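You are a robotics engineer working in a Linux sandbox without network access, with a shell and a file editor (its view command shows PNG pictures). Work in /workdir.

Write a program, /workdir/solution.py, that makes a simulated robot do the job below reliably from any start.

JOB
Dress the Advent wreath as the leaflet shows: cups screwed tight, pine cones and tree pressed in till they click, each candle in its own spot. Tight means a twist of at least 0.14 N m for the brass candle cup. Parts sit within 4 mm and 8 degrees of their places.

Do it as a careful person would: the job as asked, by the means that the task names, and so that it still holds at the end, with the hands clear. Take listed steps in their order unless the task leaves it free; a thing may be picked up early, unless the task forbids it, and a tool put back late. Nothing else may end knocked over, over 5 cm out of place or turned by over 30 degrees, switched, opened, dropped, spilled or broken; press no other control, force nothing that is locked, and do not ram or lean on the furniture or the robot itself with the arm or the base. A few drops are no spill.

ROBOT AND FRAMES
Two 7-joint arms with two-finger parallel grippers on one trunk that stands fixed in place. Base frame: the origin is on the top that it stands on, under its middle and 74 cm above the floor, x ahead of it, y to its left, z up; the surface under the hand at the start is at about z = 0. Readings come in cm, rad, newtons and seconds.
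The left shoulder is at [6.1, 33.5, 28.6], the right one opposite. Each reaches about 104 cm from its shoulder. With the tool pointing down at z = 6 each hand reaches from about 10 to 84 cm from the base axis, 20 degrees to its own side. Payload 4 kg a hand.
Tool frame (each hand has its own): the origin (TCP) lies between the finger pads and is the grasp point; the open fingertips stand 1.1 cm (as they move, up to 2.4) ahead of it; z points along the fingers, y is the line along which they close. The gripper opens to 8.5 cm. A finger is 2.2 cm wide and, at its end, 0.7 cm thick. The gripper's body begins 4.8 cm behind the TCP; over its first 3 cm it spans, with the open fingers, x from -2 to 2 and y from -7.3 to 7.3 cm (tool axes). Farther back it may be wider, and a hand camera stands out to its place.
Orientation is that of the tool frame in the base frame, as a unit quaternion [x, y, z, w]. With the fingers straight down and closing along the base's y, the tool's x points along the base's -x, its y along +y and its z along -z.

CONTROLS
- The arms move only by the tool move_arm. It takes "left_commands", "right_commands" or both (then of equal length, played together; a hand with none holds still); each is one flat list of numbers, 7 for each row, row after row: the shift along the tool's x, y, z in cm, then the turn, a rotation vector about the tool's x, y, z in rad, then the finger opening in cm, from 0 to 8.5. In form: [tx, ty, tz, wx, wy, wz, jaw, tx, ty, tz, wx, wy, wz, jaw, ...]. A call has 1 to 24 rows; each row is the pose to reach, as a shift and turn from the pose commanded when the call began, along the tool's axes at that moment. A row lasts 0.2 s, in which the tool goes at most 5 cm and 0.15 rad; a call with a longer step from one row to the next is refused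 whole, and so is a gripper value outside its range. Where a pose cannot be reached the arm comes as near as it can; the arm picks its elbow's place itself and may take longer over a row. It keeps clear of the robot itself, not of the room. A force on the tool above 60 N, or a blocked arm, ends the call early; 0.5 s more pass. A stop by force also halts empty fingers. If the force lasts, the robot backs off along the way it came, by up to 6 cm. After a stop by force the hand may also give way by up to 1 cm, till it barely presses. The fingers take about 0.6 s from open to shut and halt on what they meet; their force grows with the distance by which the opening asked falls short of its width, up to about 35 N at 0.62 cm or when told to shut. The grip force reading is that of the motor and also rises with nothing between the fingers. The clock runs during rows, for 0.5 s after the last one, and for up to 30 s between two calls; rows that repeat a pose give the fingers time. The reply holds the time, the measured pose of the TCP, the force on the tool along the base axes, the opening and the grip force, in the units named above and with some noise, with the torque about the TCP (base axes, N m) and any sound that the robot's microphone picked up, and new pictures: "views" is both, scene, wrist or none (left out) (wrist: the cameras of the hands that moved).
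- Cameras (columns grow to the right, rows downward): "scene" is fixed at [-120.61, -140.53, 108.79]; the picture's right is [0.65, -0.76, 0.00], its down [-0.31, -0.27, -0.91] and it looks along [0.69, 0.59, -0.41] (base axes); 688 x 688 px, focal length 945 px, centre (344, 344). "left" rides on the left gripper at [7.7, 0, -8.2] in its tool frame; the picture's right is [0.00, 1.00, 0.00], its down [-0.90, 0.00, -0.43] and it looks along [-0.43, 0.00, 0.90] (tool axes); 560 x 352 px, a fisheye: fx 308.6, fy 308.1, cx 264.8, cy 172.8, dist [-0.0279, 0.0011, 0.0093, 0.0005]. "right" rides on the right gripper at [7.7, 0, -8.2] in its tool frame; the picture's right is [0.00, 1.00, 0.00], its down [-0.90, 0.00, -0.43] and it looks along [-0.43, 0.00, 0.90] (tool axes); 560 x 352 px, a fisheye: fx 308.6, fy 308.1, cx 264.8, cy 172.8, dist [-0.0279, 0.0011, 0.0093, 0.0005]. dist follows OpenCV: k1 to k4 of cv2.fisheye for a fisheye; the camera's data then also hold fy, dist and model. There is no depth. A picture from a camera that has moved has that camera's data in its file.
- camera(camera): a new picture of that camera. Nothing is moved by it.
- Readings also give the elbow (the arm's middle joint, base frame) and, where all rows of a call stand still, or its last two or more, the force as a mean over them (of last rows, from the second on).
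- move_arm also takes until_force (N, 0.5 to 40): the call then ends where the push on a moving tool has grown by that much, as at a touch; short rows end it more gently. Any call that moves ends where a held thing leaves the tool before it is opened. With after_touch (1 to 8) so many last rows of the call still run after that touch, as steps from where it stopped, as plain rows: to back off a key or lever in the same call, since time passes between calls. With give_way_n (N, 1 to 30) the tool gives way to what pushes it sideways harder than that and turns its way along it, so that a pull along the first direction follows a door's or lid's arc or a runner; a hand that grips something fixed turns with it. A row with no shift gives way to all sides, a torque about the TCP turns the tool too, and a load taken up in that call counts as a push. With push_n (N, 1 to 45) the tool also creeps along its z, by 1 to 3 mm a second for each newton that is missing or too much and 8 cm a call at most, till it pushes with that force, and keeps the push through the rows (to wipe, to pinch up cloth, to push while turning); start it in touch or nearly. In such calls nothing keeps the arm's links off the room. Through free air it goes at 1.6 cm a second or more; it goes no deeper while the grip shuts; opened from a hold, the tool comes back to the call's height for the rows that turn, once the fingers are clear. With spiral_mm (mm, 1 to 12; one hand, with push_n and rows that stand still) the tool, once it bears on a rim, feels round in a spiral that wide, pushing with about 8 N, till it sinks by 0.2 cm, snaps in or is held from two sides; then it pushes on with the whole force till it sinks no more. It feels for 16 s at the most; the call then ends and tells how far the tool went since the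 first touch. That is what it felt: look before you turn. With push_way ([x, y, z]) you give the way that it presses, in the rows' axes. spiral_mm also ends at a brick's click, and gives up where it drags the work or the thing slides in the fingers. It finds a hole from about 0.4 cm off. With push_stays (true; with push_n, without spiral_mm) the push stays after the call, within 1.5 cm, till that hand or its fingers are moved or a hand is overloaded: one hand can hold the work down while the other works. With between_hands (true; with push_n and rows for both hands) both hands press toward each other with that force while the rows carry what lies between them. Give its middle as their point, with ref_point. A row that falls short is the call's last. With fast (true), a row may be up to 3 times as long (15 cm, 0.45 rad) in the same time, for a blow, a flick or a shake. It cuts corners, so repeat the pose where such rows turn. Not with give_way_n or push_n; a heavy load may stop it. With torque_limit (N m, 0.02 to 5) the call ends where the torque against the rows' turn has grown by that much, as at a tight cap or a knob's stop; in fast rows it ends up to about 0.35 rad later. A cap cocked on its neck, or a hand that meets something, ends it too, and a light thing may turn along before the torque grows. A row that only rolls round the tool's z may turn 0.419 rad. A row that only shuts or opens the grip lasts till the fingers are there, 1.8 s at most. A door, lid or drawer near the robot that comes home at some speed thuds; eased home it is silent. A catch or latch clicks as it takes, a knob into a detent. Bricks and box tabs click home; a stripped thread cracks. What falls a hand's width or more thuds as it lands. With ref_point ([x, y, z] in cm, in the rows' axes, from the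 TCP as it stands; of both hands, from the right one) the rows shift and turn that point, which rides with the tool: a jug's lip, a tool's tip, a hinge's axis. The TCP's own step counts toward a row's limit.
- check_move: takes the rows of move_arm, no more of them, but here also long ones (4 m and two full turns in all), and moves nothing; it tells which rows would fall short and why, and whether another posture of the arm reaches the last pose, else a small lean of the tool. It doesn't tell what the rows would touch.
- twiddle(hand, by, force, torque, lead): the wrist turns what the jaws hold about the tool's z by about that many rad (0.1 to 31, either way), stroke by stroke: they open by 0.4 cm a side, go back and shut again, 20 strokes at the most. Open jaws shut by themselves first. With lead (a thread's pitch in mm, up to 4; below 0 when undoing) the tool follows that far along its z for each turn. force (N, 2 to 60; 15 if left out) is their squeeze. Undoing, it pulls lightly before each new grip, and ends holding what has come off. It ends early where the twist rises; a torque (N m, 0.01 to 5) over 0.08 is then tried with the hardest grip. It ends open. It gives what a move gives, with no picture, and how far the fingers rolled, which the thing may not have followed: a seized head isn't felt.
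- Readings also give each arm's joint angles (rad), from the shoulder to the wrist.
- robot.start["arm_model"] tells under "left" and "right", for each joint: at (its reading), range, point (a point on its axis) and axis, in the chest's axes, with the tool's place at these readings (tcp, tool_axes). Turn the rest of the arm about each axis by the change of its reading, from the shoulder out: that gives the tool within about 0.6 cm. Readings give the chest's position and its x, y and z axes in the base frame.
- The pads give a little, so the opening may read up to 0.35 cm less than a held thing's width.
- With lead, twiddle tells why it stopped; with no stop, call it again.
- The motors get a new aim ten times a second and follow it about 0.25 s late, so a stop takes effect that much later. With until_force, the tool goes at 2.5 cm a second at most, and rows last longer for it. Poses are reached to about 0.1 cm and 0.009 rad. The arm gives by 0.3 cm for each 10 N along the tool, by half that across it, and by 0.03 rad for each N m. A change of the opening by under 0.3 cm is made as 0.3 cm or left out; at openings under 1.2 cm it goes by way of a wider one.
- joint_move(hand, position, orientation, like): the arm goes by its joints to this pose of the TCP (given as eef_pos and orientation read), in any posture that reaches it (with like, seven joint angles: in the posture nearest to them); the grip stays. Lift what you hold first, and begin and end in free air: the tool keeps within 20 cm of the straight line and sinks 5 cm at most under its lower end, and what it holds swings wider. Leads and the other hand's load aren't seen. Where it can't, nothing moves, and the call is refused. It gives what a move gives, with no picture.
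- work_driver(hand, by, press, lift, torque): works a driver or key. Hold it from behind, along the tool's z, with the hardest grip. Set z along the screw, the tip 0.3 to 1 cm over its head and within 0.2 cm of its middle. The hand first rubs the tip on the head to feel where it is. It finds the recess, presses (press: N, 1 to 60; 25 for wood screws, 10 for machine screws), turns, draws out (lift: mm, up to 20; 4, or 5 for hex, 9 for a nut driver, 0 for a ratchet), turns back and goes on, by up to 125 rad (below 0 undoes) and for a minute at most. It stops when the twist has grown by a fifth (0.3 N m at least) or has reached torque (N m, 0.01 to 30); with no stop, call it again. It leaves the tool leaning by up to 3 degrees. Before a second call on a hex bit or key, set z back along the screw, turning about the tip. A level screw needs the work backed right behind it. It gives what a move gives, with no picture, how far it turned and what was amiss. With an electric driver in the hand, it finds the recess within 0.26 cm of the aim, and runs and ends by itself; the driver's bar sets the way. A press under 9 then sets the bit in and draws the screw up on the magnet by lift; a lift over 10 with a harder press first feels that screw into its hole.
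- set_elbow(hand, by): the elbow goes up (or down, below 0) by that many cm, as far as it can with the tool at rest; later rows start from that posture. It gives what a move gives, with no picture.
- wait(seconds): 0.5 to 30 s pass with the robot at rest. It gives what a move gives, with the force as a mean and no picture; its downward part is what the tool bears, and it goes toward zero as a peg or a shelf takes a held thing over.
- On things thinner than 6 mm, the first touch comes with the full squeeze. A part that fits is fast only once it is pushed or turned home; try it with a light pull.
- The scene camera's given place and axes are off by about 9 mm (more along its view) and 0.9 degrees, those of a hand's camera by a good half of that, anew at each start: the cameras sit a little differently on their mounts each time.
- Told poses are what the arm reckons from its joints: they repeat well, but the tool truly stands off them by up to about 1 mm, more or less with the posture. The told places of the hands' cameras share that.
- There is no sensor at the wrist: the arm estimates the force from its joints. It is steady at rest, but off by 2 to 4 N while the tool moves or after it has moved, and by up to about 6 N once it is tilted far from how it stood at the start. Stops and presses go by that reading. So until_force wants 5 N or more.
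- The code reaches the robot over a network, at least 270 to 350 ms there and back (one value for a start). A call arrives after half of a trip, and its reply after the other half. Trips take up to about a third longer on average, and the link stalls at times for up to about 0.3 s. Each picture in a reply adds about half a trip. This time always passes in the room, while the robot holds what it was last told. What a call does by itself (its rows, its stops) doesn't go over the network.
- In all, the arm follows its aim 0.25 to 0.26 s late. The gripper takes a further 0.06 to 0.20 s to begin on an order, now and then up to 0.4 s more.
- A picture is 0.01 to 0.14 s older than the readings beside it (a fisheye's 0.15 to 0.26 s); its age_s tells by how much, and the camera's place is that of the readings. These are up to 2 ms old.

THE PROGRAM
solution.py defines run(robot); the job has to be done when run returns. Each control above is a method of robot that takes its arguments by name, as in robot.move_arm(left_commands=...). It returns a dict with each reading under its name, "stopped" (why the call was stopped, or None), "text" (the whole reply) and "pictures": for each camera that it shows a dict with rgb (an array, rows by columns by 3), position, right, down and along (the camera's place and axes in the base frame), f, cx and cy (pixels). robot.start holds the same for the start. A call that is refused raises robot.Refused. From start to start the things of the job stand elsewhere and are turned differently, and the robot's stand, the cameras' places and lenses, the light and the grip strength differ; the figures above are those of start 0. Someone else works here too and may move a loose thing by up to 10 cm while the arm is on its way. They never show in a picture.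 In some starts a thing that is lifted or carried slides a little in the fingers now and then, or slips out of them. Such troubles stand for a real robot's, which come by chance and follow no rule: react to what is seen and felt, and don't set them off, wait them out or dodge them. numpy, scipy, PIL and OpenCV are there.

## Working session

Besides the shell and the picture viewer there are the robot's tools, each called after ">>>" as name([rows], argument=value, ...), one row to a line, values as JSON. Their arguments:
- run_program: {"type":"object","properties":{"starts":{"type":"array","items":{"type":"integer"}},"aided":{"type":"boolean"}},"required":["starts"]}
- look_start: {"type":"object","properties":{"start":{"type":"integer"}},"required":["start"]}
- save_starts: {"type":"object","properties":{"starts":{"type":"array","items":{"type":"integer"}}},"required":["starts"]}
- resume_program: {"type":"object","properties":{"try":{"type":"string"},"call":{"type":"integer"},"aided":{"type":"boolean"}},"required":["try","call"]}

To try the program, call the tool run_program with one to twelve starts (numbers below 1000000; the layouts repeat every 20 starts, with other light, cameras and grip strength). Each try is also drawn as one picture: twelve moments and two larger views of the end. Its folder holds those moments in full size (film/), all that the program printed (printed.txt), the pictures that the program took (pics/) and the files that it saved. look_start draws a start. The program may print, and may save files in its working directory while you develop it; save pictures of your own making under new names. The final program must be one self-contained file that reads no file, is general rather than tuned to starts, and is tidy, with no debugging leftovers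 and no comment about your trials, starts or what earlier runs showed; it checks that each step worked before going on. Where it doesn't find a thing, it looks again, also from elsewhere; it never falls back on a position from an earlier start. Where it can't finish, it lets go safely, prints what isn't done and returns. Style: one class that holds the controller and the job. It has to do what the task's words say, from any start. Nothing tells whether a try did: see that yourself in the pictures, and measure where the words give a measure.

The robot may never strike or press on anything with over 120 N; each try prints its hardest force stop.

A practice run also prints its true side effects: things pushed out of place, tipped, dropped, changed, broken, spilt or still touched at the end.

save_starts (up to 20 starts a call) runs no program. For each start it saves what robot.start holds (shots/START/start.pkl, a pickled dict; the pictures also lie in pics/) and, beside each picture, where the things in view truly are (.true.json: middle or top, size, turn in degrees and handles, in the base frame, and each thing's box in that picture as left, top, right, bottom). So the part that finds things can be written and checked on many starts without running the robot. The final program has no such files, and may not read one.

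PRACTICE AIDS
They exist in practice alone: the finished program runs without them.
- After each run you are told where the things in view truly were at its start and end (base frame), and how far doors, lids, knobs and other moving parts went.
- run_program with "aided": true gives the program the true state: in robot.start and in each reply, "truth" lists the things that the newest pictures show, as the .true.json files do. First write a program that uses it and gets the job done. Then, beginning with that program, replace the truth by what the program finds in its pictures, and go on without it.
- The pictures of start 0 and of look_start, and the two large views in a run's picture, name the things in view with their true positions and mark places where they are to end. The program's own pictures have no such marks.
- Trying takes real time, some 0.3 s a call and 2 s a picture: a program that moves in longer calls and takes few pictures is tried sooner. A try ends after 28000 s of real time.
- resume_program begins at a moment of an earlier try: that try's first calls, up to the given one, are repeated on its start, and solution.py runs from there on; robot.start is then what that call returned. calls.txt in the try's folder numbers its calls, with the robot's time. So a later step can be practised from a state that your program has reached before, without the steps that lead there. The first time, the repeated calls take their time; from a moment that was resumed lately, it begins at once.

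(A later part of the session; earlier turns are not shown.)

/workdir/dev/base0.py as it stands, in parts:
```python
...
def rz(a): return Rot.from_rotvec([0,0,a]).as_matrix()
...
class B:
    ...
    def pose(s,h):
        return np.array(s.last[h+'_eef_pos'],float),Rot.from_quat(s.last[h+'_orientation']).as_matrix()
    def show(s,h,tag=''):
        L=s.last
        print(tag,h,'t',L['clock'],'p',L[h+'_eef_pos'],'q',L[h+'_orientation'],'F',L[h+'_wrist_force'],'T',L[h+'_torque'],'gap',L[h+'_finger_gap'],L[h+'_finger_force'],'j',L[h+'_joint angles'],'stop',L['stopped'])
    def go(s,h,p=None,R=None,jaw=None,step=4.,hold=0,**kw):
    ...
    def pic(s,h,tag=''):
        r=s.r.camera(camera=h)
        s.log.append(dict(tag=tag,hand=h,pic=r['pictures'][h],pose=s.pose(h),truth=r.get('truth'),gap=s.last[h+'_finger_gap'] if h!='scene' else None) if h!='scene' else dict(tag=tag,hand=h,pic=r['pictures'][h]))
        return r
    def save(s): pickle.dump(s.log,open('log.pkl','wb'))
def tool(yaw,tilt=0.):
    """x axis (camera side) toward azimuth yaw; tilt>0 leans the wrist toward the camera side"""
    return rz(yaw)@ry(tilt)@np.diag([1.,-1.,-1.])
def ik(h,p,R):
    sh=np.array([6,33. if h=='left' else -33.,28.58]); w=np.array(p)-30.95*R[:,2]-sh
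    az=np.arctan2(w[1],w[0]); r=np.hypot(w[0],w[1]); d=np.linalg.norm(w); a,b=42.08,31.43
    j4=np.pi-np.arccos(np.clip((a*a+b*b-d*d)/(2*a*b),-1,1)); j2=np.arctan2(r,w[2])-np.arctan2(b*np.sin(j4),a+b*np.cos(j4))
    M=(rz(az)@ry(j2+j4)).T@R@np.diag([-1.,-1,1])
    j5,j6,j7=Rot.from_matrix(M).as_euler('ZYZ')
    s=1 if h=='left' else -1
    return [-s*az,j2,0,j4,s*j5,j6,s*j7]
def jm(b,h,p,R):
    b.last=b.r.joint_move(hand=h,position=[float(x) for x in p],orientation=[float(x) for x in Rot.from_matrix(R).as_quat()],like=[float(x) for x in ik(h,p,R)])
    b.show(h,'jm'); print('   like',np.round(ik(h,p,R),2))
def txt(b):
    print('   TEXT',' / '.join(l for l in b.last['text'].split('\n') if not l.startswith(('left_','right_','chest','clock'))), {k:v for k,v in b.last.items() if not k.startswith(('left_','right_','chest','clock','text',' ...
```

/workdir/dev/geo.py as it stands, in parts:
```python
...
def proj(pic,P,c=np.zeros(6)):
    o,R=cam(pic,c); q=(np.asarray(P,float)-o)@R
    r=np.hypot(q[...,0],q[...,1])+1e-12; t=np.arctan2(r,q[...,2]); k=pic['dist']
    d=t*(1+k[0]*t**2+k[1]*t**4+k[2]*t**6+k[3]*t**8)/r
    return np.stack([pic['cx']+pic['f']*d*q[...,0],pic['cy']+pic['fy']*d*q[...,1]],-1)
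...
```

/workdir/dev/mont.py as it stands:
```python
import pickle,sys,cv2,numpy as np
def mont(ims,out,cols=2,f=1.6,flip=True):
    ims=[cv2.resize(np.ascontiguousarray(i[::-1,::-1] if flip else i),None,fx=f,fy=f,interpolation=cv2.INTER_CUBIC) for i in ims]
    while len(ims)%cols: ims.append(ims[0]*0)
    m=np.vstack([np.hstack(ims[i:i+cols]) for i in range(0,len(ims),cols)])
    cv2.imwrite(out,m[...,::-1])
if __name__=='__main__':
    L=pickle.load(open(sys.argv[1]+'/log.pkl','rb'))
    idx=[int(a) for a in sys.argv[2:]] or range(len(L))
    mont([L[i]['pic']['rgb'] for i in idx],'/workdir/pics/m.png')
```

```bash
cd /workdir; cut -c1-230 runs/004_start0/printed.txt | head -22; python3 dev/mont.py runs/004_start0 1 2 3 4 6 8
```

```text
jm left t 4.4 p [36.01, 21.99, 25.96] q [-0.707, 0.707, 0.0, 0.001] F [0.0, -1.4, -0.6] T [0.25, 0.0, 0.1] gap 8.52 0.2 j [0.291, 0.087, -0.063, 1.932, 0.01, 1.122, 1.211] stop None
   like [ 0.35  0.09  0.    1.93 -0.    1.12  1.22]
jm right t 12.9 p [29.98, -17.95, 24.02] q [0.955, 0.296, 0.0, -0.001] F [1.3, -0.9, -1.7] T [0.25, 0.11, -0.13] gap 8.52 0.1 j [0.661, 0.021, 0.11, 2.072, -0.005, 1.049, 0.054] stop None
   like [ 0.56  0.03  0.    2.07 -0.    1.05  0.04]
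 right t 14.7 p [28.61, -18.85, 8.95] q [0.955, 0.296, -0.001, -0.001] F [-0.1, 0.7, 0.5] T [-0.01, 0.01, 0.13] gap 4.99 0.1 j [0.616, 0.325, 0.079, 2.384, -0.065, 0.436, 0.117] stop None
 right t 16.5 p [28.61, -18.9, 5.94] q [0.955, 0.296, 0.0, -0.001] F [1.0, 0.7, -1.2] T [0.07, 0.1, 0.15] gap 4.99 0.0 j [0.595, 0.424, 0.056, 2.417, -0.082, 0.302, 0.136] stop None
grip right t 18.9 p [28.61, -18.9, 5.97] q [0.955, 0.296, 0.0, -0.001] F [0.9, 0.5, -1.0] T [0.08, 0.07, 0.16] gap 2.93 34.6 j [0.595, 0.422, 0.056, 2.417, -0.082, 0.302, 0.134] stop None
   TEXT right joints allow a turn about the tool's z of: [4.538, -4.363] {"right joints allow a turn about the tool's z of": [4.538, -4.363]}
lift right t 20.8 p [28.57, -18.73, 14.03] q [0.955, 0.296, 0.001, -0.001] F [0.2, 0.3, -3.1] T [0.15, 0.0, 0.04] gap 2.93 35.4 j [0.634, 0.18, 0.087, 2.311, -0.03, 0.651, 0.077] stop None
   TEXT right joints allow a turn about the tool's z of: [4.712, -4.712] {"right joints allow a turn about the tool's z of": [4.712, -4.712]}
 right t 23.0 p [35.1, -7.95, 21.86] q [1.0, -0.002, -0.001, 0.004] F [0.9, -1.0, -2.9] T [0.25, 0.0, 0.08] gap 2.93 33.6 j [0.831, 0.279, 0.152, 1.836, -0.042, 1.037, -0.668] stop None
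 left t 25.2 p [35.01, 14.0, 22.09] q [-0.636, 0.636, -0.311, -0.308] F [0.2, -1.2, 0.0] T [0.05, 0.04, 0.17] gap 8.52 0.0 j [-0.344, 0.34, -0.194, 2.281, -1.031, 1.03, 2.517] stop None
 left t 27.4 p [34.92, 1.99, 22.97] q [0.605, -0.602, 0.366, 0.371] F [-1.4, -2.1, 0.0] T [0.12, -0.11, 0.3] gap 8.52 0.1 j [-0.168, 0.482, -0.368, 2.327, -1.47, 0.918, 2.71] stop None
 right t 32.7 p [28.43, 2.04, 12.02] q [0.9, 0.437, -0.001, 0.0] F [0.8, -0.8, -0.4] T [0.32, 0.17, 0.01] gap 2.93 35.8 j [0.946, 0.496, -0.073, 1.883, 0.049, 0.768, -0.14] stop None
 right t 34.4 p [28.56, 2.04, 10.17] q [0.9, 0.435, -0.002, 0.0] F [-0.4, -0.3, 0.4] T [0.2, 0.17, 0.09] gap 2.93 34.5 j [0.944, 0.531, -0.07, 1.899, 0.051, 0.716, -0.143] stop None
touch right t 37.1 p [28.45, 2.01, 8.07] q [0.9, 0.435, -0.001, 0.0] F [-0.7, -0.6, 1.1] T [0.21, -0.08, 0.19] gap 2.93 35.0 j [0.949, 0.571, -0.066, 1.922, 0.058, 0.654, -0.152] stop stopped in row 9 (right hand): the force on th
   TEXT right joints allow a turn about the tool's z of: [4.014, -4.189] / stopped in row 9 (right hand): the force on the tool changed by as much as was asked; the commanded pose now lies on the row's line, as far along as the to
spiral right t 55.0 p [28.21, 1.89, 7.83] q [0.899, 0.437, -0.003, 0.0] F [-1.4, -4.0, 5.5] T [0.45, 0.18, -0.02] gap 2.93 34.9 j [0.946, 0.574, -0.075, 1.929, 0.065, 0.646, -0.155] stop None
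   TEXT right joints allow a turn about the tool's z of: [4.014, -4.189] / the right tool went since the first touch: [-0.27, -0.13, -0.25] {"right joints allow a turn about the tool's z of": [4.014, -4.189], 'the right tool went 
tw right t 118.9 p [28.26, 1.89, 7.66] q [-0.19, 0.982, -0.002, 0.003] F [0.1, -0.7, -0.4] T [0.06, -0.14, 0.01] gap 4.44 0.1 j [1.585, 0.707, 0.866, 1.96, -0.731, 0.82, -3.067] stop None
   TEXT fingers rolled: 16.232 / strokes: 6 {'fingers rolled': 16.232, 'strokes': 6}
[{'name': 'fir wreath', 'centre': [33.0, 6.8, 2.6], 'size': [28.4, 29.4, 5.5], 'yaw': -92.0, 'tilt': 0, 'foot_top_z': [-0.2, 5.4]}, {'name': 'brass candle cup', 'centre': [20.7, -20.2, 3.5], 'size': [4.2, 4.2, 3.4], 'yaw': -80.0, 
```

View /workdir/pics/m.png

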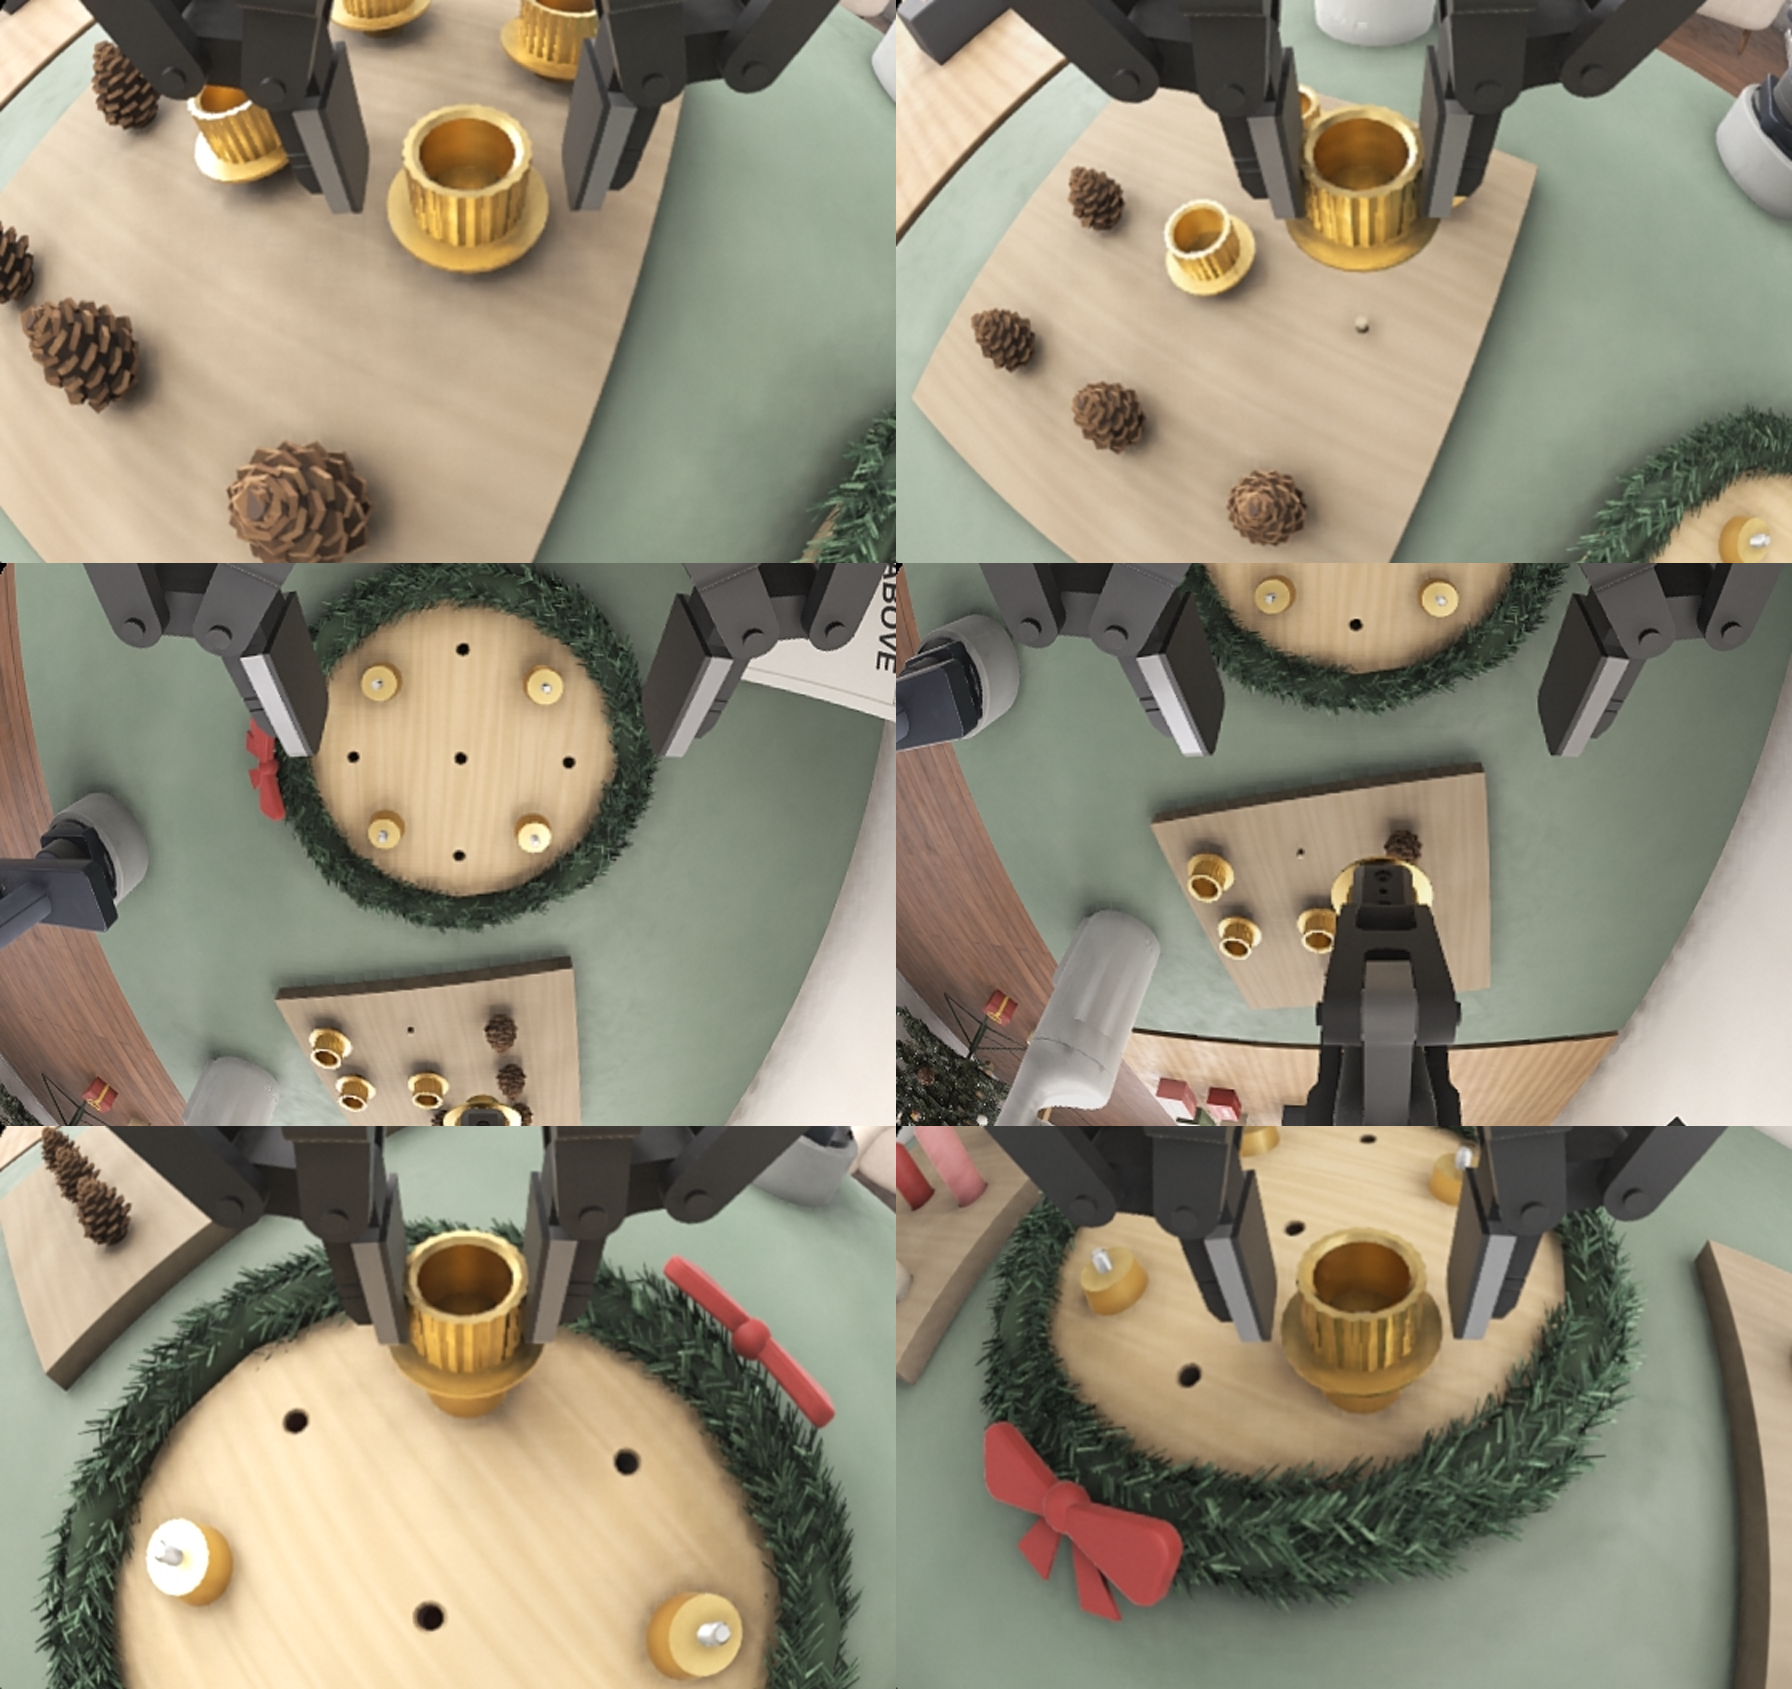

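```bash
cd /workdir && cat dev/base0.py > solution.py; cat >> solution.py <<'E'
def tr(b,*names):
    print('   TRUTH',[(t['name'].split()[-1],t['centre'],t['yaw'],t['tilt'],{k:v for k,v in t.items() if k not in('name','centre','yaw','tilt','size','foot_top_z','box')}) for t in b.log[-1]['truth'] if any(n in t['name'] for n in names) and abs(t['centre'][1]-7)<14])
def run(robot):
    b=B(robot)
    for i in range(3):
        b.last=robot.twiddle(hand='right',by=25,lead=1.0,torque=0.2); b.show('right','tw'); txt(b); b.pic('right','tw'); tr(b,'cup','fir')
        if b.last['stopped']: break
    b.go('right',jaw=0); b.show('right','grip')
    p,R=b.pose('right')
    for i in range(12):
        b.go('right',None,b.pose('right')[1]@rz(0.06)); b.show('right','turn'); txt(b)
        if abs(b.last['right_torque'][2])>0.5: break
    b.pic('right','tw'); tr(b,'cup','fir')
    b.save()
E
```

```text
(no output)
```

>>> resume_program(try="runs/004_start0", call=24, aided=true)

```text
start 0: the program ran to its end; ended at 150 s after 6 calls; force stops 0; side effects: wreath cup2 is still touched; picture: runs/005_start0/film.png
truly, at the start (base frame, cm): fir wreath middle [33.2, 7.0, 2.6], turned -92.0 degrees; cream advent candle middle [24.9, 29.8, 6.2], turned -83.0 degrees; green advent candle middle [23.9, 37.3, 5.5], turned -83.0 degrees; pink advent candle middle [32.8, 30.9, 4.7], turned -83.0 degrees; red advent candle middle [31.8, 38.3, 4.0], turned -83.0 degrees; brass candle cup middle [20.7, -20.2, 3.5], turned -80.0 degrees; brass candle cup middle [22.0, -27.6, 3.5], turned -80.0 degrees; brass candle cup middle [28.6, -18.8, 3.5], turned -80.0 degrees; brass candle cup middle [29.9, -26.2, 3.5], turned -80.0 degrees; pine cone middle [37.0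, -17.4, 3.2], turned -80.0 degrees; pine cone middle [38.3, -24.7, 3.2], turned -80.0 degrees; pine cone middle [39.6, -32.1, 3.2], turned -80.0 degrees; pine cone middle [31.2, -33.6, 3.2], turned -80.0 degrees; white wooden tree middle [40.7, 35.9, 5.9], turned -83.0 degrees; wreath leaflet middle [61.5, 34.5, 13.3], turned -90.0 degrees; second wreath parts board middle [31.5, -26.9, 1.3], turned -80.0 degrees
truly, at the end (base frame, cm): fir wreath middle [33.0, 6.8, 2.6], turned -92.0 degrees; cream advent candle middle [24.9, 29.8, 6.2], turned -83.0 degrees; green advent candle middle [23.9, 37.3, 5.5], turned -83.0 degrees; pink advent candle middle [32.8, 30.9, 4.7], turned -83.0 degrees; red advent candle middle [31.8, 38.3, 4.0], turned -83.0 degrees; brass candle cup middle [20.7, -20.2, 3.5], turned -80.0 degrees; brass candle cup middle [22.0, -27.6, 3.5], turned -80.0 degrees; brass candle cup middle [28.2, 1.9, 5.3], turned -63.0 degrees; brass candle cup middle [29.9, -26.2, 3.5], turned -80.0 degrees; pine cone middle [37.0, -17.4, 3.2], turned -80.0 degrees; pine cone middle [38.3, -24.7, 3.2], turned -80.0 degrees; pine cone middle [39.6, -32.1, 3.2], turned -80.0 degrees; pine cone middle [31.2, -33.6, 3.2], turned -80.0 degrees; white wooden tree middle [40.7, 35.9, 5.9], turned -83.0 degrees; first wreath parts board middle [33.2, 39.5, 0.9], turned -83.0 degrees; second wreath parts board middle [31.5, -26.9, 1.3], turned -80.0 degrees
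tw right t 145.0 p [28.2, 1.87, 7.66] q [0.853, -0.523, 0.001, 0.001] F [1.4, -1.4, -1.6] T [0.34, 0.1, 0.14] gap 4.39 0.2 j [1.286, 0.592, 0.403, 1.948, -0.356, 0.672, -1.761] stop the twist at the wrist rose to the torque asked for
   TEXT fingers rolled: 2.496 / strokes: 3 / stopped: the twist at the wrist rose to the torque asked for {'fingers rolled': 2.496, 'strokes': 3}
   TRUTH [('wreath', [33.0, 6.8, 2.6], -92.0, 0, {}), ('cup', [28.2, 1.9, 5.3], -60.0, 0, {})]
grip right t 147.5 p [28.2, 1.87, 7.67] q [0.853, -0.523, 0.001, 0.001] F [1.6, -1.4, -1.6] T [0.35, 0.1, 0.12] gap 2.93 34.9 j [1.286, 0.592, 0.405, 1.948, -0.356, 0.672, -1.761] stop None
turn right t 148.5 p [28.2, 1.87, 7.67] q [0.838, -0.545, 0.001, 0.0] F [2.1, -1.6, -1.9] T [0.29, 0.16, 0.44] gap 2.93 34.7 j [1.297, 0.593, 0.419, 1.948, -0.368, 0.675, -1.803] stop None
   TEXT right joints allow a turn about the tool's z of: [1.92, -6.283] {"right joints allow a turn about the tool's z of": [1.92, -6.283]}
turn right t 149.5 p [28.2, 1.89, 7.67] q [0.823, -0.568, 0.001, 0.001] F [1.8, -0.8, -1.4] T [0.33, 0.38, 0.51] gap 2.93 34.8 j [1.307, 0.597, 0.435, 1.948, -0.382, 0.679, -1.845] stop None
   TEXT right joints allow a turn about the tool's z of: [1.92, -6.283] {"right joints allow a turn about the tool's z of": [1.92, -6.283]}
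   TRUTH [('wreath', [33.0, 6.8, 2.6], -92.0, 0, {}), ('cup', [28.2, 1.9, 5.3], -63.0, 0, {})]
```

```bash
cd /workdir && cat >> dev/base0.py <<'E'
def tr(b,*names):
    print('   TRUTH',[(t['name'].split()[-1],t['centre'],t['yaw'],t['tilt']) for t in b.log[-1]['truth'] if any(n in t['name'] for n in names) and abs(t['centre'][1]-7)<16])
def sh(b,h,tag):
    L=b.last; print(tag,L['clock'],L[h+'_eef_pos'],'F',L[h+'_wrist_force'],'T',L[h+'_torque'],'gap',L[h+'_finger_gap'],L[h+'_finger_force'],(L['stopped'] or '')[:60],{k:v for k,v in L.items() if not k.startswith(('left','right','chest','clock','text','pictures','truth','stopped'))})
def fine(b,h,p,R):
    for i in range(3):
        b.go(h,p,R)
        if np.linalg.norm(b.pose(h)[0]-p)<0.03: break
E
cat dev/base0.py > solution.py; cat >> solution.py <<'E'
def run(robot):
    b=B(robot)
    b.go('right',jaw=5,hold=2); b.go('right',[28.2,1.9,16]); 
    jm(b,'right',[37,-17.4,14],tool(0.5))
    fine(b,'right',[37,-17.4,9],tool(0.5)); b.go('right',[37,-17.4,5.0],step=1.5); b.pic('right','atcone')
    b.go('right',jaw=0); sh(b,'right','grip')
    b.go('right',[37,-17.4,12],step=1.5); sh(b,'right','lift'); b.pic('right','held')
    b.go('right',[35,-9,20],tool(-1.57))
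    jm(b,'left',[35,10,24],tool(1.57,0.6))
    b.go('left',[35,-1,19],tool(1.57,1.1)); b.show('left'); b.pic('left','side')
    b.go('left',[36,24,26],tool(0.5))
    c=np.array([33.5,6.8]); hole=c+7.2*np.array([np.cos(-1.571-0.025),np.sin(-1.571-0.025)])
    b.go('right',[*hole,14],tool(0.))
    b.pic('right','over')
    fine(b,'right',[*hole,8.5],tool(0.)); b.pic('right','over')
    for i in range(14):
        b.go('right',[*hole,8.0-0.2*i],hold=2); sh(b,'right','down')
        if b.last['right_wrist_force'][2]>30: break
    b.pic('right','in'); tr(b,'cone','fir')
    b.go('right',jaw=4.5,hold=2); b.go('right',[*hole,16]); b.pic('right','in'); tr(b,'cone','fir')
    b.go('right',[30,-18,24],tool(0.5))
    # tree
    b.go('left',[40.7,35.9,16],tool(-1.0),jaw=6); b.pic('left','overtree')
    fine(b,'left',[40.7,35.9,14],tool(-1.0)); b.go('left',[40.7,35.9,8.6],step=1.5); b.pic('left','attree')
    b.go('left',jaw=0); sh(b,'left','grip')
    b.go('left',[40.7,35.9,14],step=1.5); sh(b,'left','lift'); b.pic('left','held')
    b.go('left',[40.7,35.9,22])
    b.go('left',[35,16,24],tool(1.57))
    b.go('right',[35,6,20],tool(-1.57,1.1)); b.show('right'); b.pic('right','side')
    b.go('right',[30,-18,24],tool(0.5))
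    b.go('left',[*c,15],tool(-0.785))
    fine(b,'left',[*c,12.3],tool(-0.785)); b.pic('left','over')
    for i in range(14):
        b.go('left',[*c,11.7-0.2*i],hold=2); sh(b,'left','down')
        if b.last['left_wrist_force'][2]>30: break
    b.pic('left','in'); tr(b,'tree','fir')
    b.go('left',jaw=6,hold=2); b.go('left',[*c,20]); b.pic('left','in'); tr(b,'tree','fir')
    # red candle
    b.go('left',[31.8,38.3,20],tool(0.3),jaw=4.5)
    fine(b,'left',[31.8,38.3,11],tool(0.3)); b.go('left',[31.8,38.3,6.2],step=1.5); b.pic('left','atcandle')
    b.go('left',jaw=0); sh(b,'left','grip')
    b.go('left',[31.8,38.3,12],step=1.); sh(b,'left','lift'); b.pic('left','held')
    b.go('left',[31.8,38.3,24])
    b.go('left',[35,16,24],tool(1.57))
    b.go('right',[35,6,21],tool(-1.57,1.1)); b.show('right'); b.pic('right','side')
    b.go('right',[30,-18,24],tool(0.5))
    s=[28.25,1.87]
    b.go('left',[*s,22],tool(-2.35))
    fine(b,'left',[*s,13.6],tool(-2.35)); b.pic('left','over')
    for i in range(14):
        b.go('left',[*s,13.0-0.2*i],hold=2); sh(b,'left','down')
        if b.last['left_wrist_force'][2]>20: break
    b.pic('left','in'); tr(b,'candle','fir')
    b.go('left',jaw=4,hold=2); b.go('left',[*s,22]); b.pic('left','in'); tr(b,'candle','fir')
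    b.save()
E
```

```text
(no output)
```

>>> resume_program(try="runs/005_start0", call=25, aided=true)

```text
start 0: the program ran to its end; ended at 317 s after 104 calls; force stops 0; side effects: none; picture: runs/006_start0/film.png
truly, at the start (base frame, cm): fir wreath middle [33.2, 7.0, 2.6], turned -92.0 degrees; cream advent candle middle [24.9, 29.8, 6.2], turned -83.0 degrees; green advent candle middle [23.9, 37.3, 5.5], turned -83.0 degrees; pink advent candle middle [32.8, 30.9, 4.7], turned -83.0 degrees; red advent candle middle [31.8, 38.3, 4.0], turned -83.0 degrees; brass candle cup middle [20.7, -20.2, 3.5], turned -80.0 degrees; brass candle cup middle [22.0, -27.6, 3.5], turned -80.0 degrees; brass candle cup middle [28.6, -18.8, 3.5], turned -80.0 degrees; brass candle cup middle [29.9, -26.2, 3.5], turned -80.0 degrees; pine cone middle [37.0, -17.4, 3.2], turned -80.0 degrees; pine cone middle [38.3, -24.7, 3.2], turned -80.0 degrees; pine cone middle [39.6, -32.1, 3.2], turned -80.0 degrees; pine cone middle [31.2, -33.6, 3.2], turned -80.0 degrees; white wooden tree middle [40.7, 35.9, 5.9], turned -83.0 degrees; wreath leaflet middle [61.5, 34.5, 13.3], turned -90.0 degrees; second wreath parts board middle [31.5, -26.9, 1.3], turned -80.0 degrees
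truly, at the end (base frame, cm): fir wreath middle [33.0, 6.7, 2.6], turned -92.0 degrees; cream advent candle middle [24.9, 29.8, 6.2], turned -83.0 degrees; green advent candle middle [23.9, 37.3, 5.5], turned -83.0 degrees; pink advent candle middle [32.8, 30.9, 4.7], turned -83.0 degrees; red advent candle middle [27.6, 0.9, 10.1], turned 99.0 degrees; brass candle cup middle [20.7, -20.2, 3.5], turned -80.0 degrees; brass candle cup middle [22.0, -27.6, 3.5], turned -80.0 degrees; brass candle cup middle [28.2, 1.7, 5.3], turned -60.0 degrees; brass candle cup middle [29.9, -26.2, 3.5], turned -80.0 degrees; pine cone middle [33.3, -0.5, 3.8], turned -106.0 degrees; pine cone middle [38.3, -24.8, 3.2], turned -80.0 degrees; pine cone middle [39.5, -32.1, 3.2], turned -80.0 degrees; pine cone middle [31.2, -33.6, 3.2], turned -80.0 degrees; white wooden tree middle [33.5, 6.6, 6.5], turned -79.0 degrees; second wreath parts board middle [31.5, -26.9, 1.3], turned -80.0 degrees; first wreath parts board middle [33.2, 39.5, 0.9], turned -83.0 degrees
-0.009, 2.297, -1.791, 1.009, -0.311] stop None
down 250.7 [33.51, 6.88, 11.7] F [1.0, -1.9, 0.7] T [0.28, 0.21, 0.09] gap 2.71 32.7  {}
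down 252.1 [33.49, 6.71, 11.53] F [0.6, -2.0, 1.4] T [0.15, 0.25, 0.07] gap 2.71 33.1  {}
down 253.6 [33.52, 6.72, 11.49] F [-0.2, -3.0, 4.3] T [0.04, 0.2, 0.09] gap 2.71 33.3  {}
down 255.1 [33.44, 6.84, 10.9] F [0.0, -2.7, 1.1] T [-0.13, 0.25, 0.02] gap 2.71 33.0  {}
down 256.5 [33.46, 6.85, 10.9] F [-0.7, -3.0, 1.2] T [-0.15, 0.31, 0.02] gap 2.71 33.0  {}
down 257.8 [33.48, 6.82, 10.74] F [-1.5, -2.8, 2.1] T [-0.12, 0.32, 0.03] gap 2.71 32.3  {}
down 259.3 [33.49, 6.76, 10.49] F [-2.0, -2.8, 1.8] T [-0.1, 0.24, 0.02] gap 2.71 32.8  {}
down 260.8 [33.48, 6.75, 10.46] F [-1.9, -2.8, 5.3] T [-0.06, 0.26, 0.01] gap 2.71 32.5  {}
down 262.2 [33.54, 6.77, 10.4] F [-3.6, -2.8, 11.4] T [-0.08, 0.39, 0.0] gap 2.71 32.8  {}
down 263.6 [33.54, 6.63, 10.29] F [-5.0, -4.6, 20.9] T [0.08, 0.34, 0.06] gap 2.71 32.8  {'heard': 'snap'}
down 265.0 [33.54, 6.64, 10.28] F [-6.3, -4.0, 33.4] T [0.13, 0.31, 0.06] gap 2.71 32.3  {}
   TRUTH [('wreath', [33.0, 6.6, 2.6], -92.0, 0), ('tree', [33.5, 6.6, 6.5], -79.0, 0)]
   TRUTH [('wreath', [33.0, 6.7, 2.6], -92.0, 0), ('tree', [33.5, 6.7, 6.5], -79.0, 0)]
grip 280.7 [31.78, 38.33, 6.26] F [0.4, -1.3, -0.3] T [0.13, -0.02, 0.01] gap 2.16 34.9  {}
lift 282.7 [31.78, 38.3, 12.04] F [1.0, -0.8, -0.9] T [0.12, 0.1, 0.1] gap 2.16 35.1  {}
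 right t 291.9 p [34.9, 6.02, 20.99] q [-0.602, 0.604, 0.372, 0.367] F [0.0, -3.8, 1.5] T [0.21, -0.08, 0.02] gap 4.51 0.1 j [0.332, 0.534, -0.054, 2.29, -1.761, 0.984, -0.356] stop None
down 306.2 [28.88, 3.62, 17.88] F [0.8, -0.7, 0.6] T [-0.01, 0.15, 0.15] gap 2.16 34.7  {}
down 307.2 [28.66, 3.17, 16.16] F [0.8, -1.0, 0.4] T [-0.01, 0.06, 0.07] gap 2.16 34.3  {}
down 308.2 [28.61, 2.98, 15.17] F [0.6, -1.0, -0.6] T [0.08, 0.07, -0.01] gap 2.16 34.4  {}
down 309.2 [28.49, 2.78, 14.26] F [0.9, -0.3, -0.2] T [0.11, 0.23, 0.06] gap 2.16 34.6  {}
down 310.2 [28.44, 2.56, 13.18] F [0.8, -0.3, 0.1] T [0.02, 0.23, 0.01] gap 2.16 34.4  {}
down 311.3 [28.35, 2.48, 13.07] F [1.4, 3.3, 10.1] T [0.21, 0.27, -0.05] gap 2.16 34.8  {}
down 312.4 [28.37, 2.38, 13.07] F [1.9, 8.1, 23.6] T [0.48, 0.45, -0.07] gap 2.16 34.9  {}
   TRUTH [('wreath', [33.0, 6.7, 2.6], -92.0, 0), ('candle', [28.4, 2.4, 10.8], 100.0, 0), ('cup', [28.2, 1.7, 5.3], -60.0, 0)]
   TRUTH [('wreath', [33.0, 6.7, 2.6], -92.0, 0), ('candle', [27.6, 0.9, 10.1], 99.0, 19), ('cup', [28.2, 1.7, 5.3], -60.0, 0)]
```

```bash
cd /workdir && cut -c1-200 runs/006_start0/printed.txt | head -26; cut -c1-60 runs/006_start0/calls.txt | tail -22|tr '\n' ';'; python3 - <<'E'
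import pickle,sys;sys.path.insert(0,'/workdir/dev')
from mont import mont
L=pickle.load(open('/workdir/runs/006_start0/log.pkl','rb'))
print([(i,l['tag']) for i,l in enumerate(L)])
t=[l['tag'] for l in L]
mont([l['pic']['rgb'] for l in L if l['tag'] in('side','held')],'/workdir/pics/m.png')
E
```

```text
jm right t 154.5 p [36.98, -17.4, 13.98] q [0.969, 0.247, 0.001, -0.001] F [1.5, 0.6, -0.7] T [0.22, 0.19, -0.02] gap 4.99 0.1 j [0.461, 0.332, 0.0, 2.08, -0.002, 0.728, 0.04] stop None
   like [0.47 0.33 0.   2.08 0.   0.73 0.03]
grip 159.5 [37.02, -17.38, 5.08] F [0.6, -0.2, 3.7] T [0.17, 0.11, 0.03] gap 3.07 34.9  {}
lift 161.3 [36.93, -17.44, 11.98] F [0.4, -0.1, -1.3] T [0.1, -0.16, 0.08] gap 3.07 34.5  {}
jm left t 174.0 p [34.98, 10.05, 24.0] q [0.677, 0.674, -0.209, 0.21] F [-0.4, -0.4, -0.8] T [0.1, -0.11, 0.18] gap 8.52 0.1 j [0.204, 0.14, 0.023, 2.152, -0.791, 0.902, -1.223] stop None
   like [ 0.19  0.14  0.    2.15 -0.79  0.9  -1.24]
 left t 175.8 p [35.04, -0.96, 18.96] q [0.602, 0.605, -0.369, 0.367] F [-0.6, -2.4, -0.1] T [0.16, -0.13, 0.29] gap 8.52 0.2 j [0.087, 0.588, -0.171, 2.344, -1.672, 0.965, -0.236] stop None
down 188.5 [33.35, -0.38, 8.02] F [0.4, -0.3, -2.6] T [0.22, -0.15, 0.03] gap 3.07 34.5  {}
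down 190.0 [33.3, -0.45, 7.78] F [1.0, -0.5, -2.6] T [0.24, 0.04, 0.04] gap 3.07 34.5  {}
down 191.4 [33.3, -0.43, 7.61] F [0.9, -0.9, -2.0] T [0.38, 0.0, 0.06] gap 3.07 34.8  {}
down 192.8 [33.38, -0.36, 7.37] F [0.6, -1.5, -1.5] T [0.47, -0.02, 0.06] gap 3.07 33.8  {}
down 194.2 [33.31, -0.44, 7.18] F [0.8, -0.7, -1.0] T [0.39, 0.09, 0.11] gap 3.07 34.7  {}
down 195.7 [33.31, -0.37, 7.06] F [0.1, -1.0, -1.3] T [0.42, 0.09, 0.08] gap 3.07 34.2  {}
down 197.1 [33.33, -0.34, 7.03] F [-0.9, -1.9, 3.0] T [0.35, 0.09, 0.08] gap 3.07 33.9  {}
down 198.6 [33.33, -0.36, 7.03] F [-2.6, -2.0, 11.0] T [0.34, 0.08, 0.09] gap 3.07 34.5  {}
down 200.0 [33.4, -0.37, 7.02] F [-4.3, -5.0, 25.7] T [0.23, 0.15, 0.09] gap 3.07 34.4  {}
down 201.4 [33.29, -0.38, 5.16] F [-2.1, -0.3, 4.4] T [0.63, -0.06, 0.22] gap 3.07 33.4  {'heard': 'snap'}
down 202.8 [33.24, -0.44, 5.41] F [-0.3, 2.3, -9.4] T [0.33, -0.05, 0.23] gap 3.07 33.4  {}
down 204.3 [33.34, -0.45, 5.82] F [-0.4, 0.7, -11.0] T [0.32, 0.01, 0.15] gap 3.07 33.3  {}
down 205.7 [33.34, -0.47, 5.74] F [0.4, -2.9, -8.9] T [0.42, -0.02, 0.14] gap 3.07 33.3  {}
down 207.2 [33.35, -0.5, 5.56] F [-0.4, -5.3, -5.1] T [0.64, -0.06, 0.19] gap 3.07 33.7  {}
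   TRUTH [('wreath', [33.0, 6.7, 2.8], -92.0, 2), ('cone', [33.3, -0.5, 4.2], -106.0, 2)]
   TRUTH [('wreath', [33.0, 6.6, 2.6], -92.0, 0), ('cone', [33.3, -0.6, 3.8], -106.0, 0)]
grip 224.3 [40.72, 35.89, 8.71] F [0.4, -0.7, 2.7] T [0.08, 0.04, 0.08] gap 3.53 34.3  {}
lift 225.9 [40.66, 35.89, 13.94] F [0.9, -0.6, -1.6] T [-0.04, 0.1, 0.06] gap 2.71 33.3  {}
 right t 236.4 p [35.14, 5.92, 19.93] q [-0.602, 0.605, 0.368, 0.369] F [0.2, -3.7, 2.2] T [0.18, 0.14, -0.02] gap 4.51 0.1 j [0.363, 0.56, -0.009, 2.297, -1.791, 1.009, -0.311] stop None
108 283.1 s camera;109 284.6 s move_arm;110 287.7 s move_arm;111 291.9 s move_arm;112 292.2 s camera;113 296.6 s move_arm;114 301.4 s move_arm;115 302.4 s move_arm;116 303.5 s move_arm;117 304.5 s move_arm;118 304.8 s camera;119 306.2 s move_arm;120 307.2 s move_arm;121 308.2 s move_arm;122 309.2 s move_arm;123 310.2 s move_arm;124 311.3 s move_arm;125 312.4 s move_arm;126 312.7 s camera;127 315.1 s move_arm;128 316.4 s move_arm;129 316.7 s camera;[(0, 'atcone'), (1, 'held'), (2, 'side'), (3, 'over'), (4, 'over'), (5, 'in'), (6, 'in'), (7, 'overtree'), (8, 'attree'), (9, 'held'), (10, 'side'), (11, 'over'), (12, 'in'), (13, 'in'), (14, 'atcandle'), (15, 'held'), (16, 'side'), (17, 'over'), (18, 'in'), (19, 'in')]
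```

View /workdir/pics/m.png

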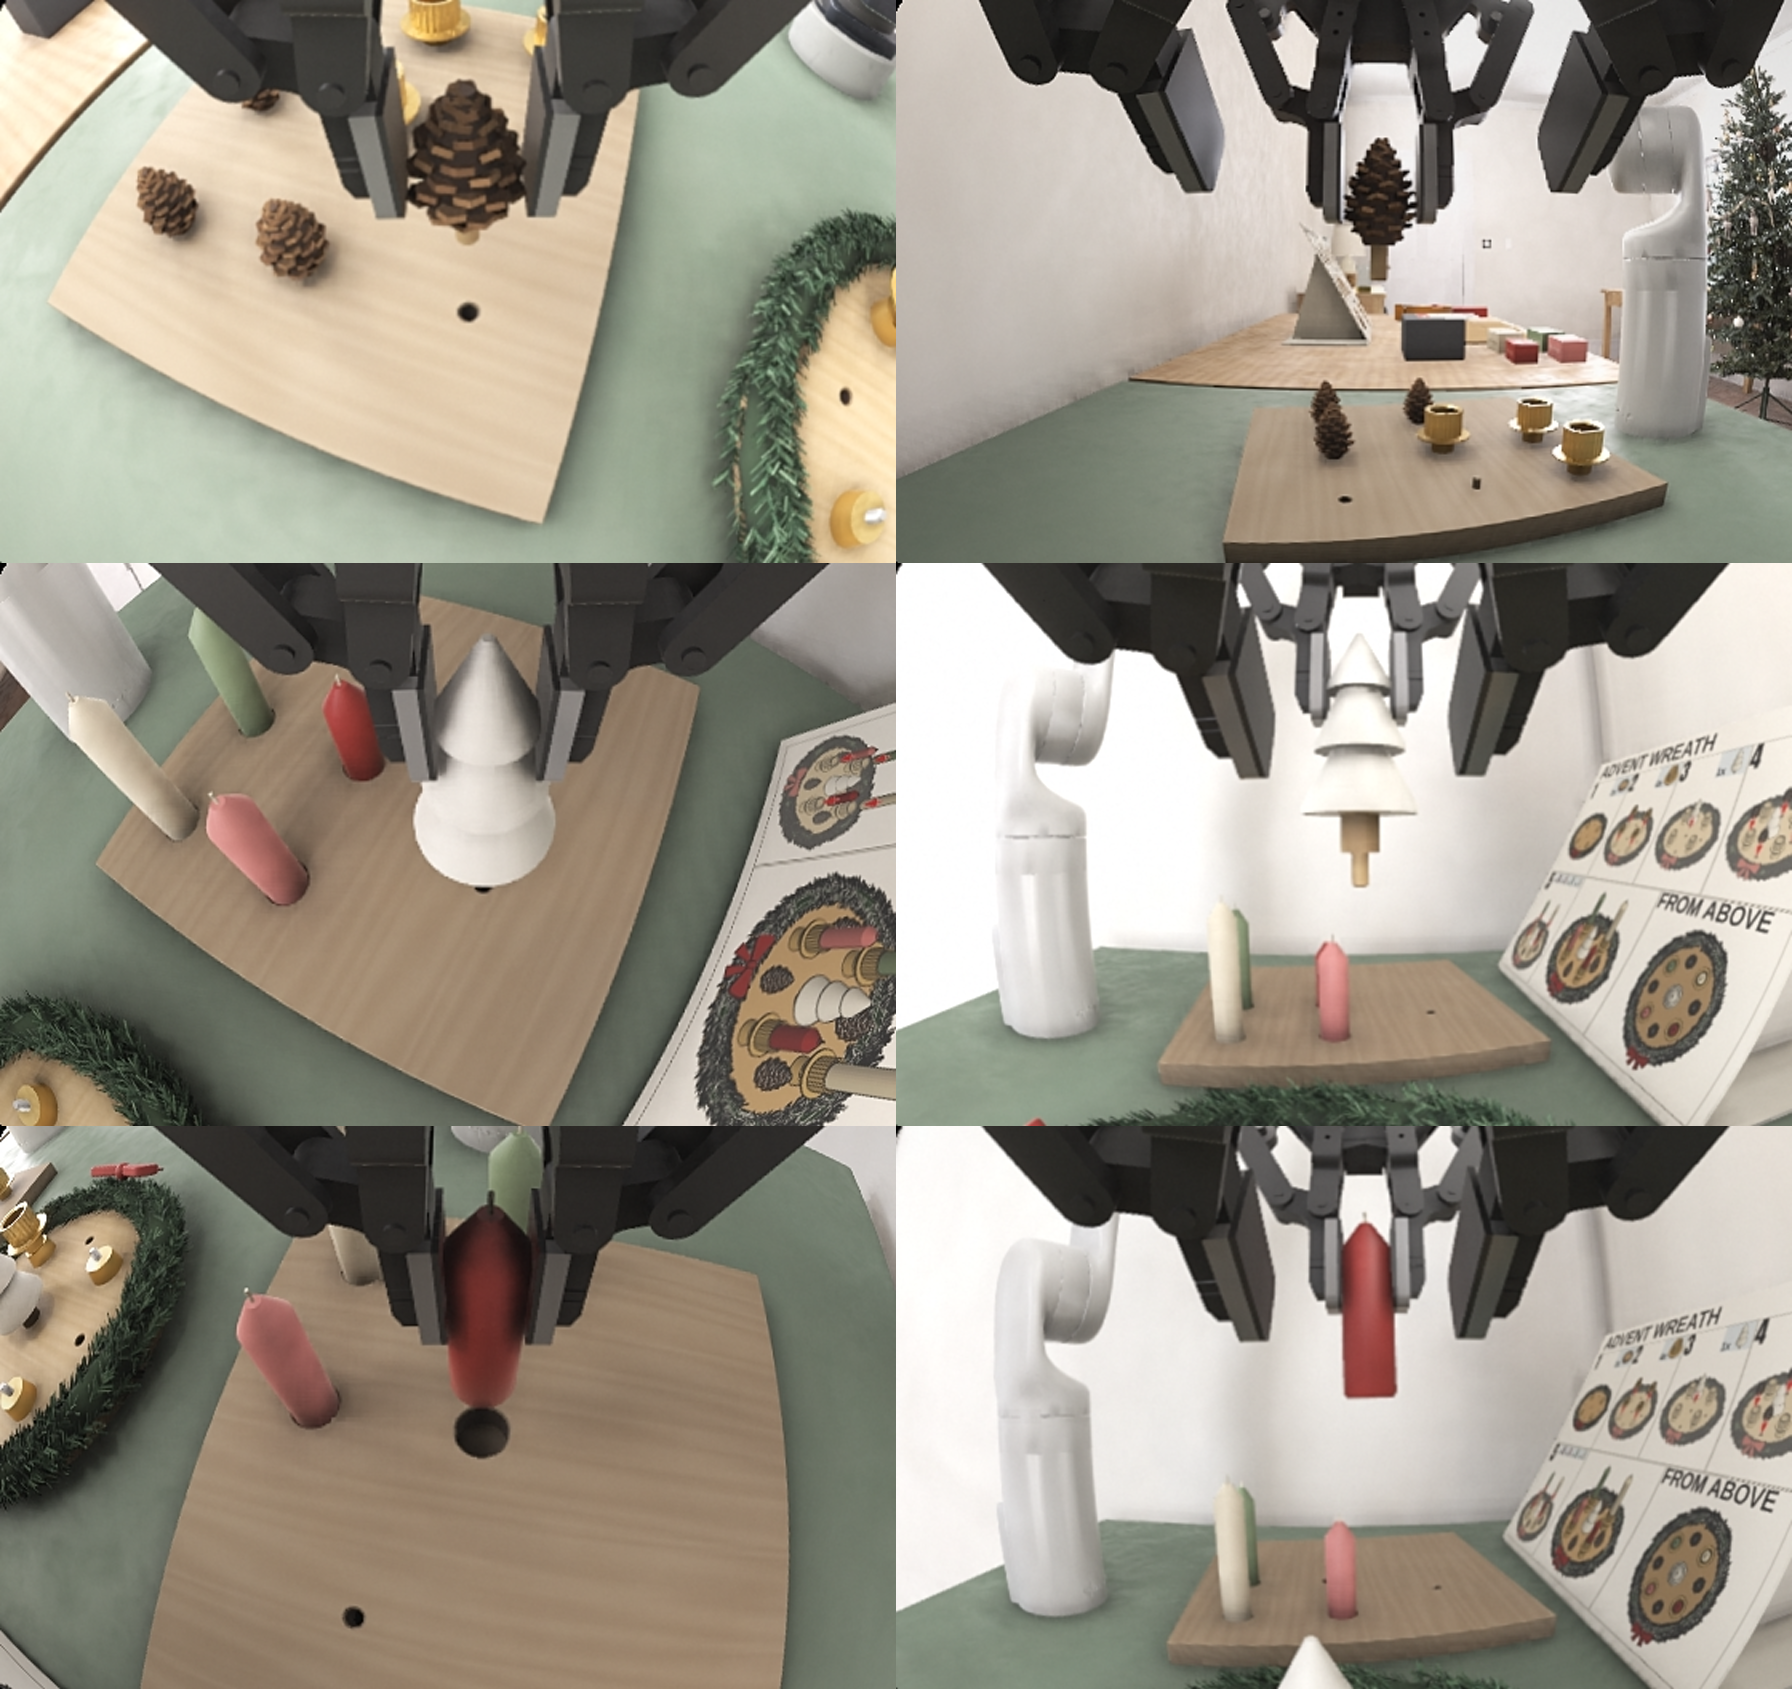

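```bash
cd /workdir
python3 - <<'E'
import sys;sys.path.insert(0,'/workdir/dev')
from geo import *
L=pickle.load(open('/workdir/runs/006_start0/log.pkl','rb'))
def view(pic,o,ex,ez,w=6,h=13,s=60,c=np.zeros(6)):
    a,b=np.meshgrid(np.arange(-w/2,w/2,1/s),np.arange(h-1,-1,-1/s))
    uv=proj(pic,np.array(o)+a[...,None]*np.array(ex)+b[...,None]*np.array(ez),c).astype(np.float32)
    im=cv2.remap(pic['rgb'],uv[...,0],uv[...,1],cv2.INTER_CUBIC)
    for z in range(0,h-1):
        y=int((h-1-z)*s); cv2.line(im,(0,y),(25,y),(0,0,255),1); cv2.putText(im,str(z),(0,y-2),0,.4,(0,0,255))
        for x in range(w+1): cv2.circle(im,(x*s,y),1,(0,0,255),-1)
    return im
ims=[view(L[2]['pic'],[35,-9,20-4.68],[1,0,0],[0,0,1]),view(L[10]['pic'],[35,16,24-9.3],[1,0,0],[0,0,1]),view(L[16]['pic'],[35,16,24-6.06],[1,0,0],[0,0,1]),view(L[2]['pic'],[20.7,-20.2,1.8],[.89,-.45,0],[0,0,1])]
cv2.imwrite('/workdir/pics/m.png',np.hstack(ims)[...,::-1])
E
```

```text
(no output)
```

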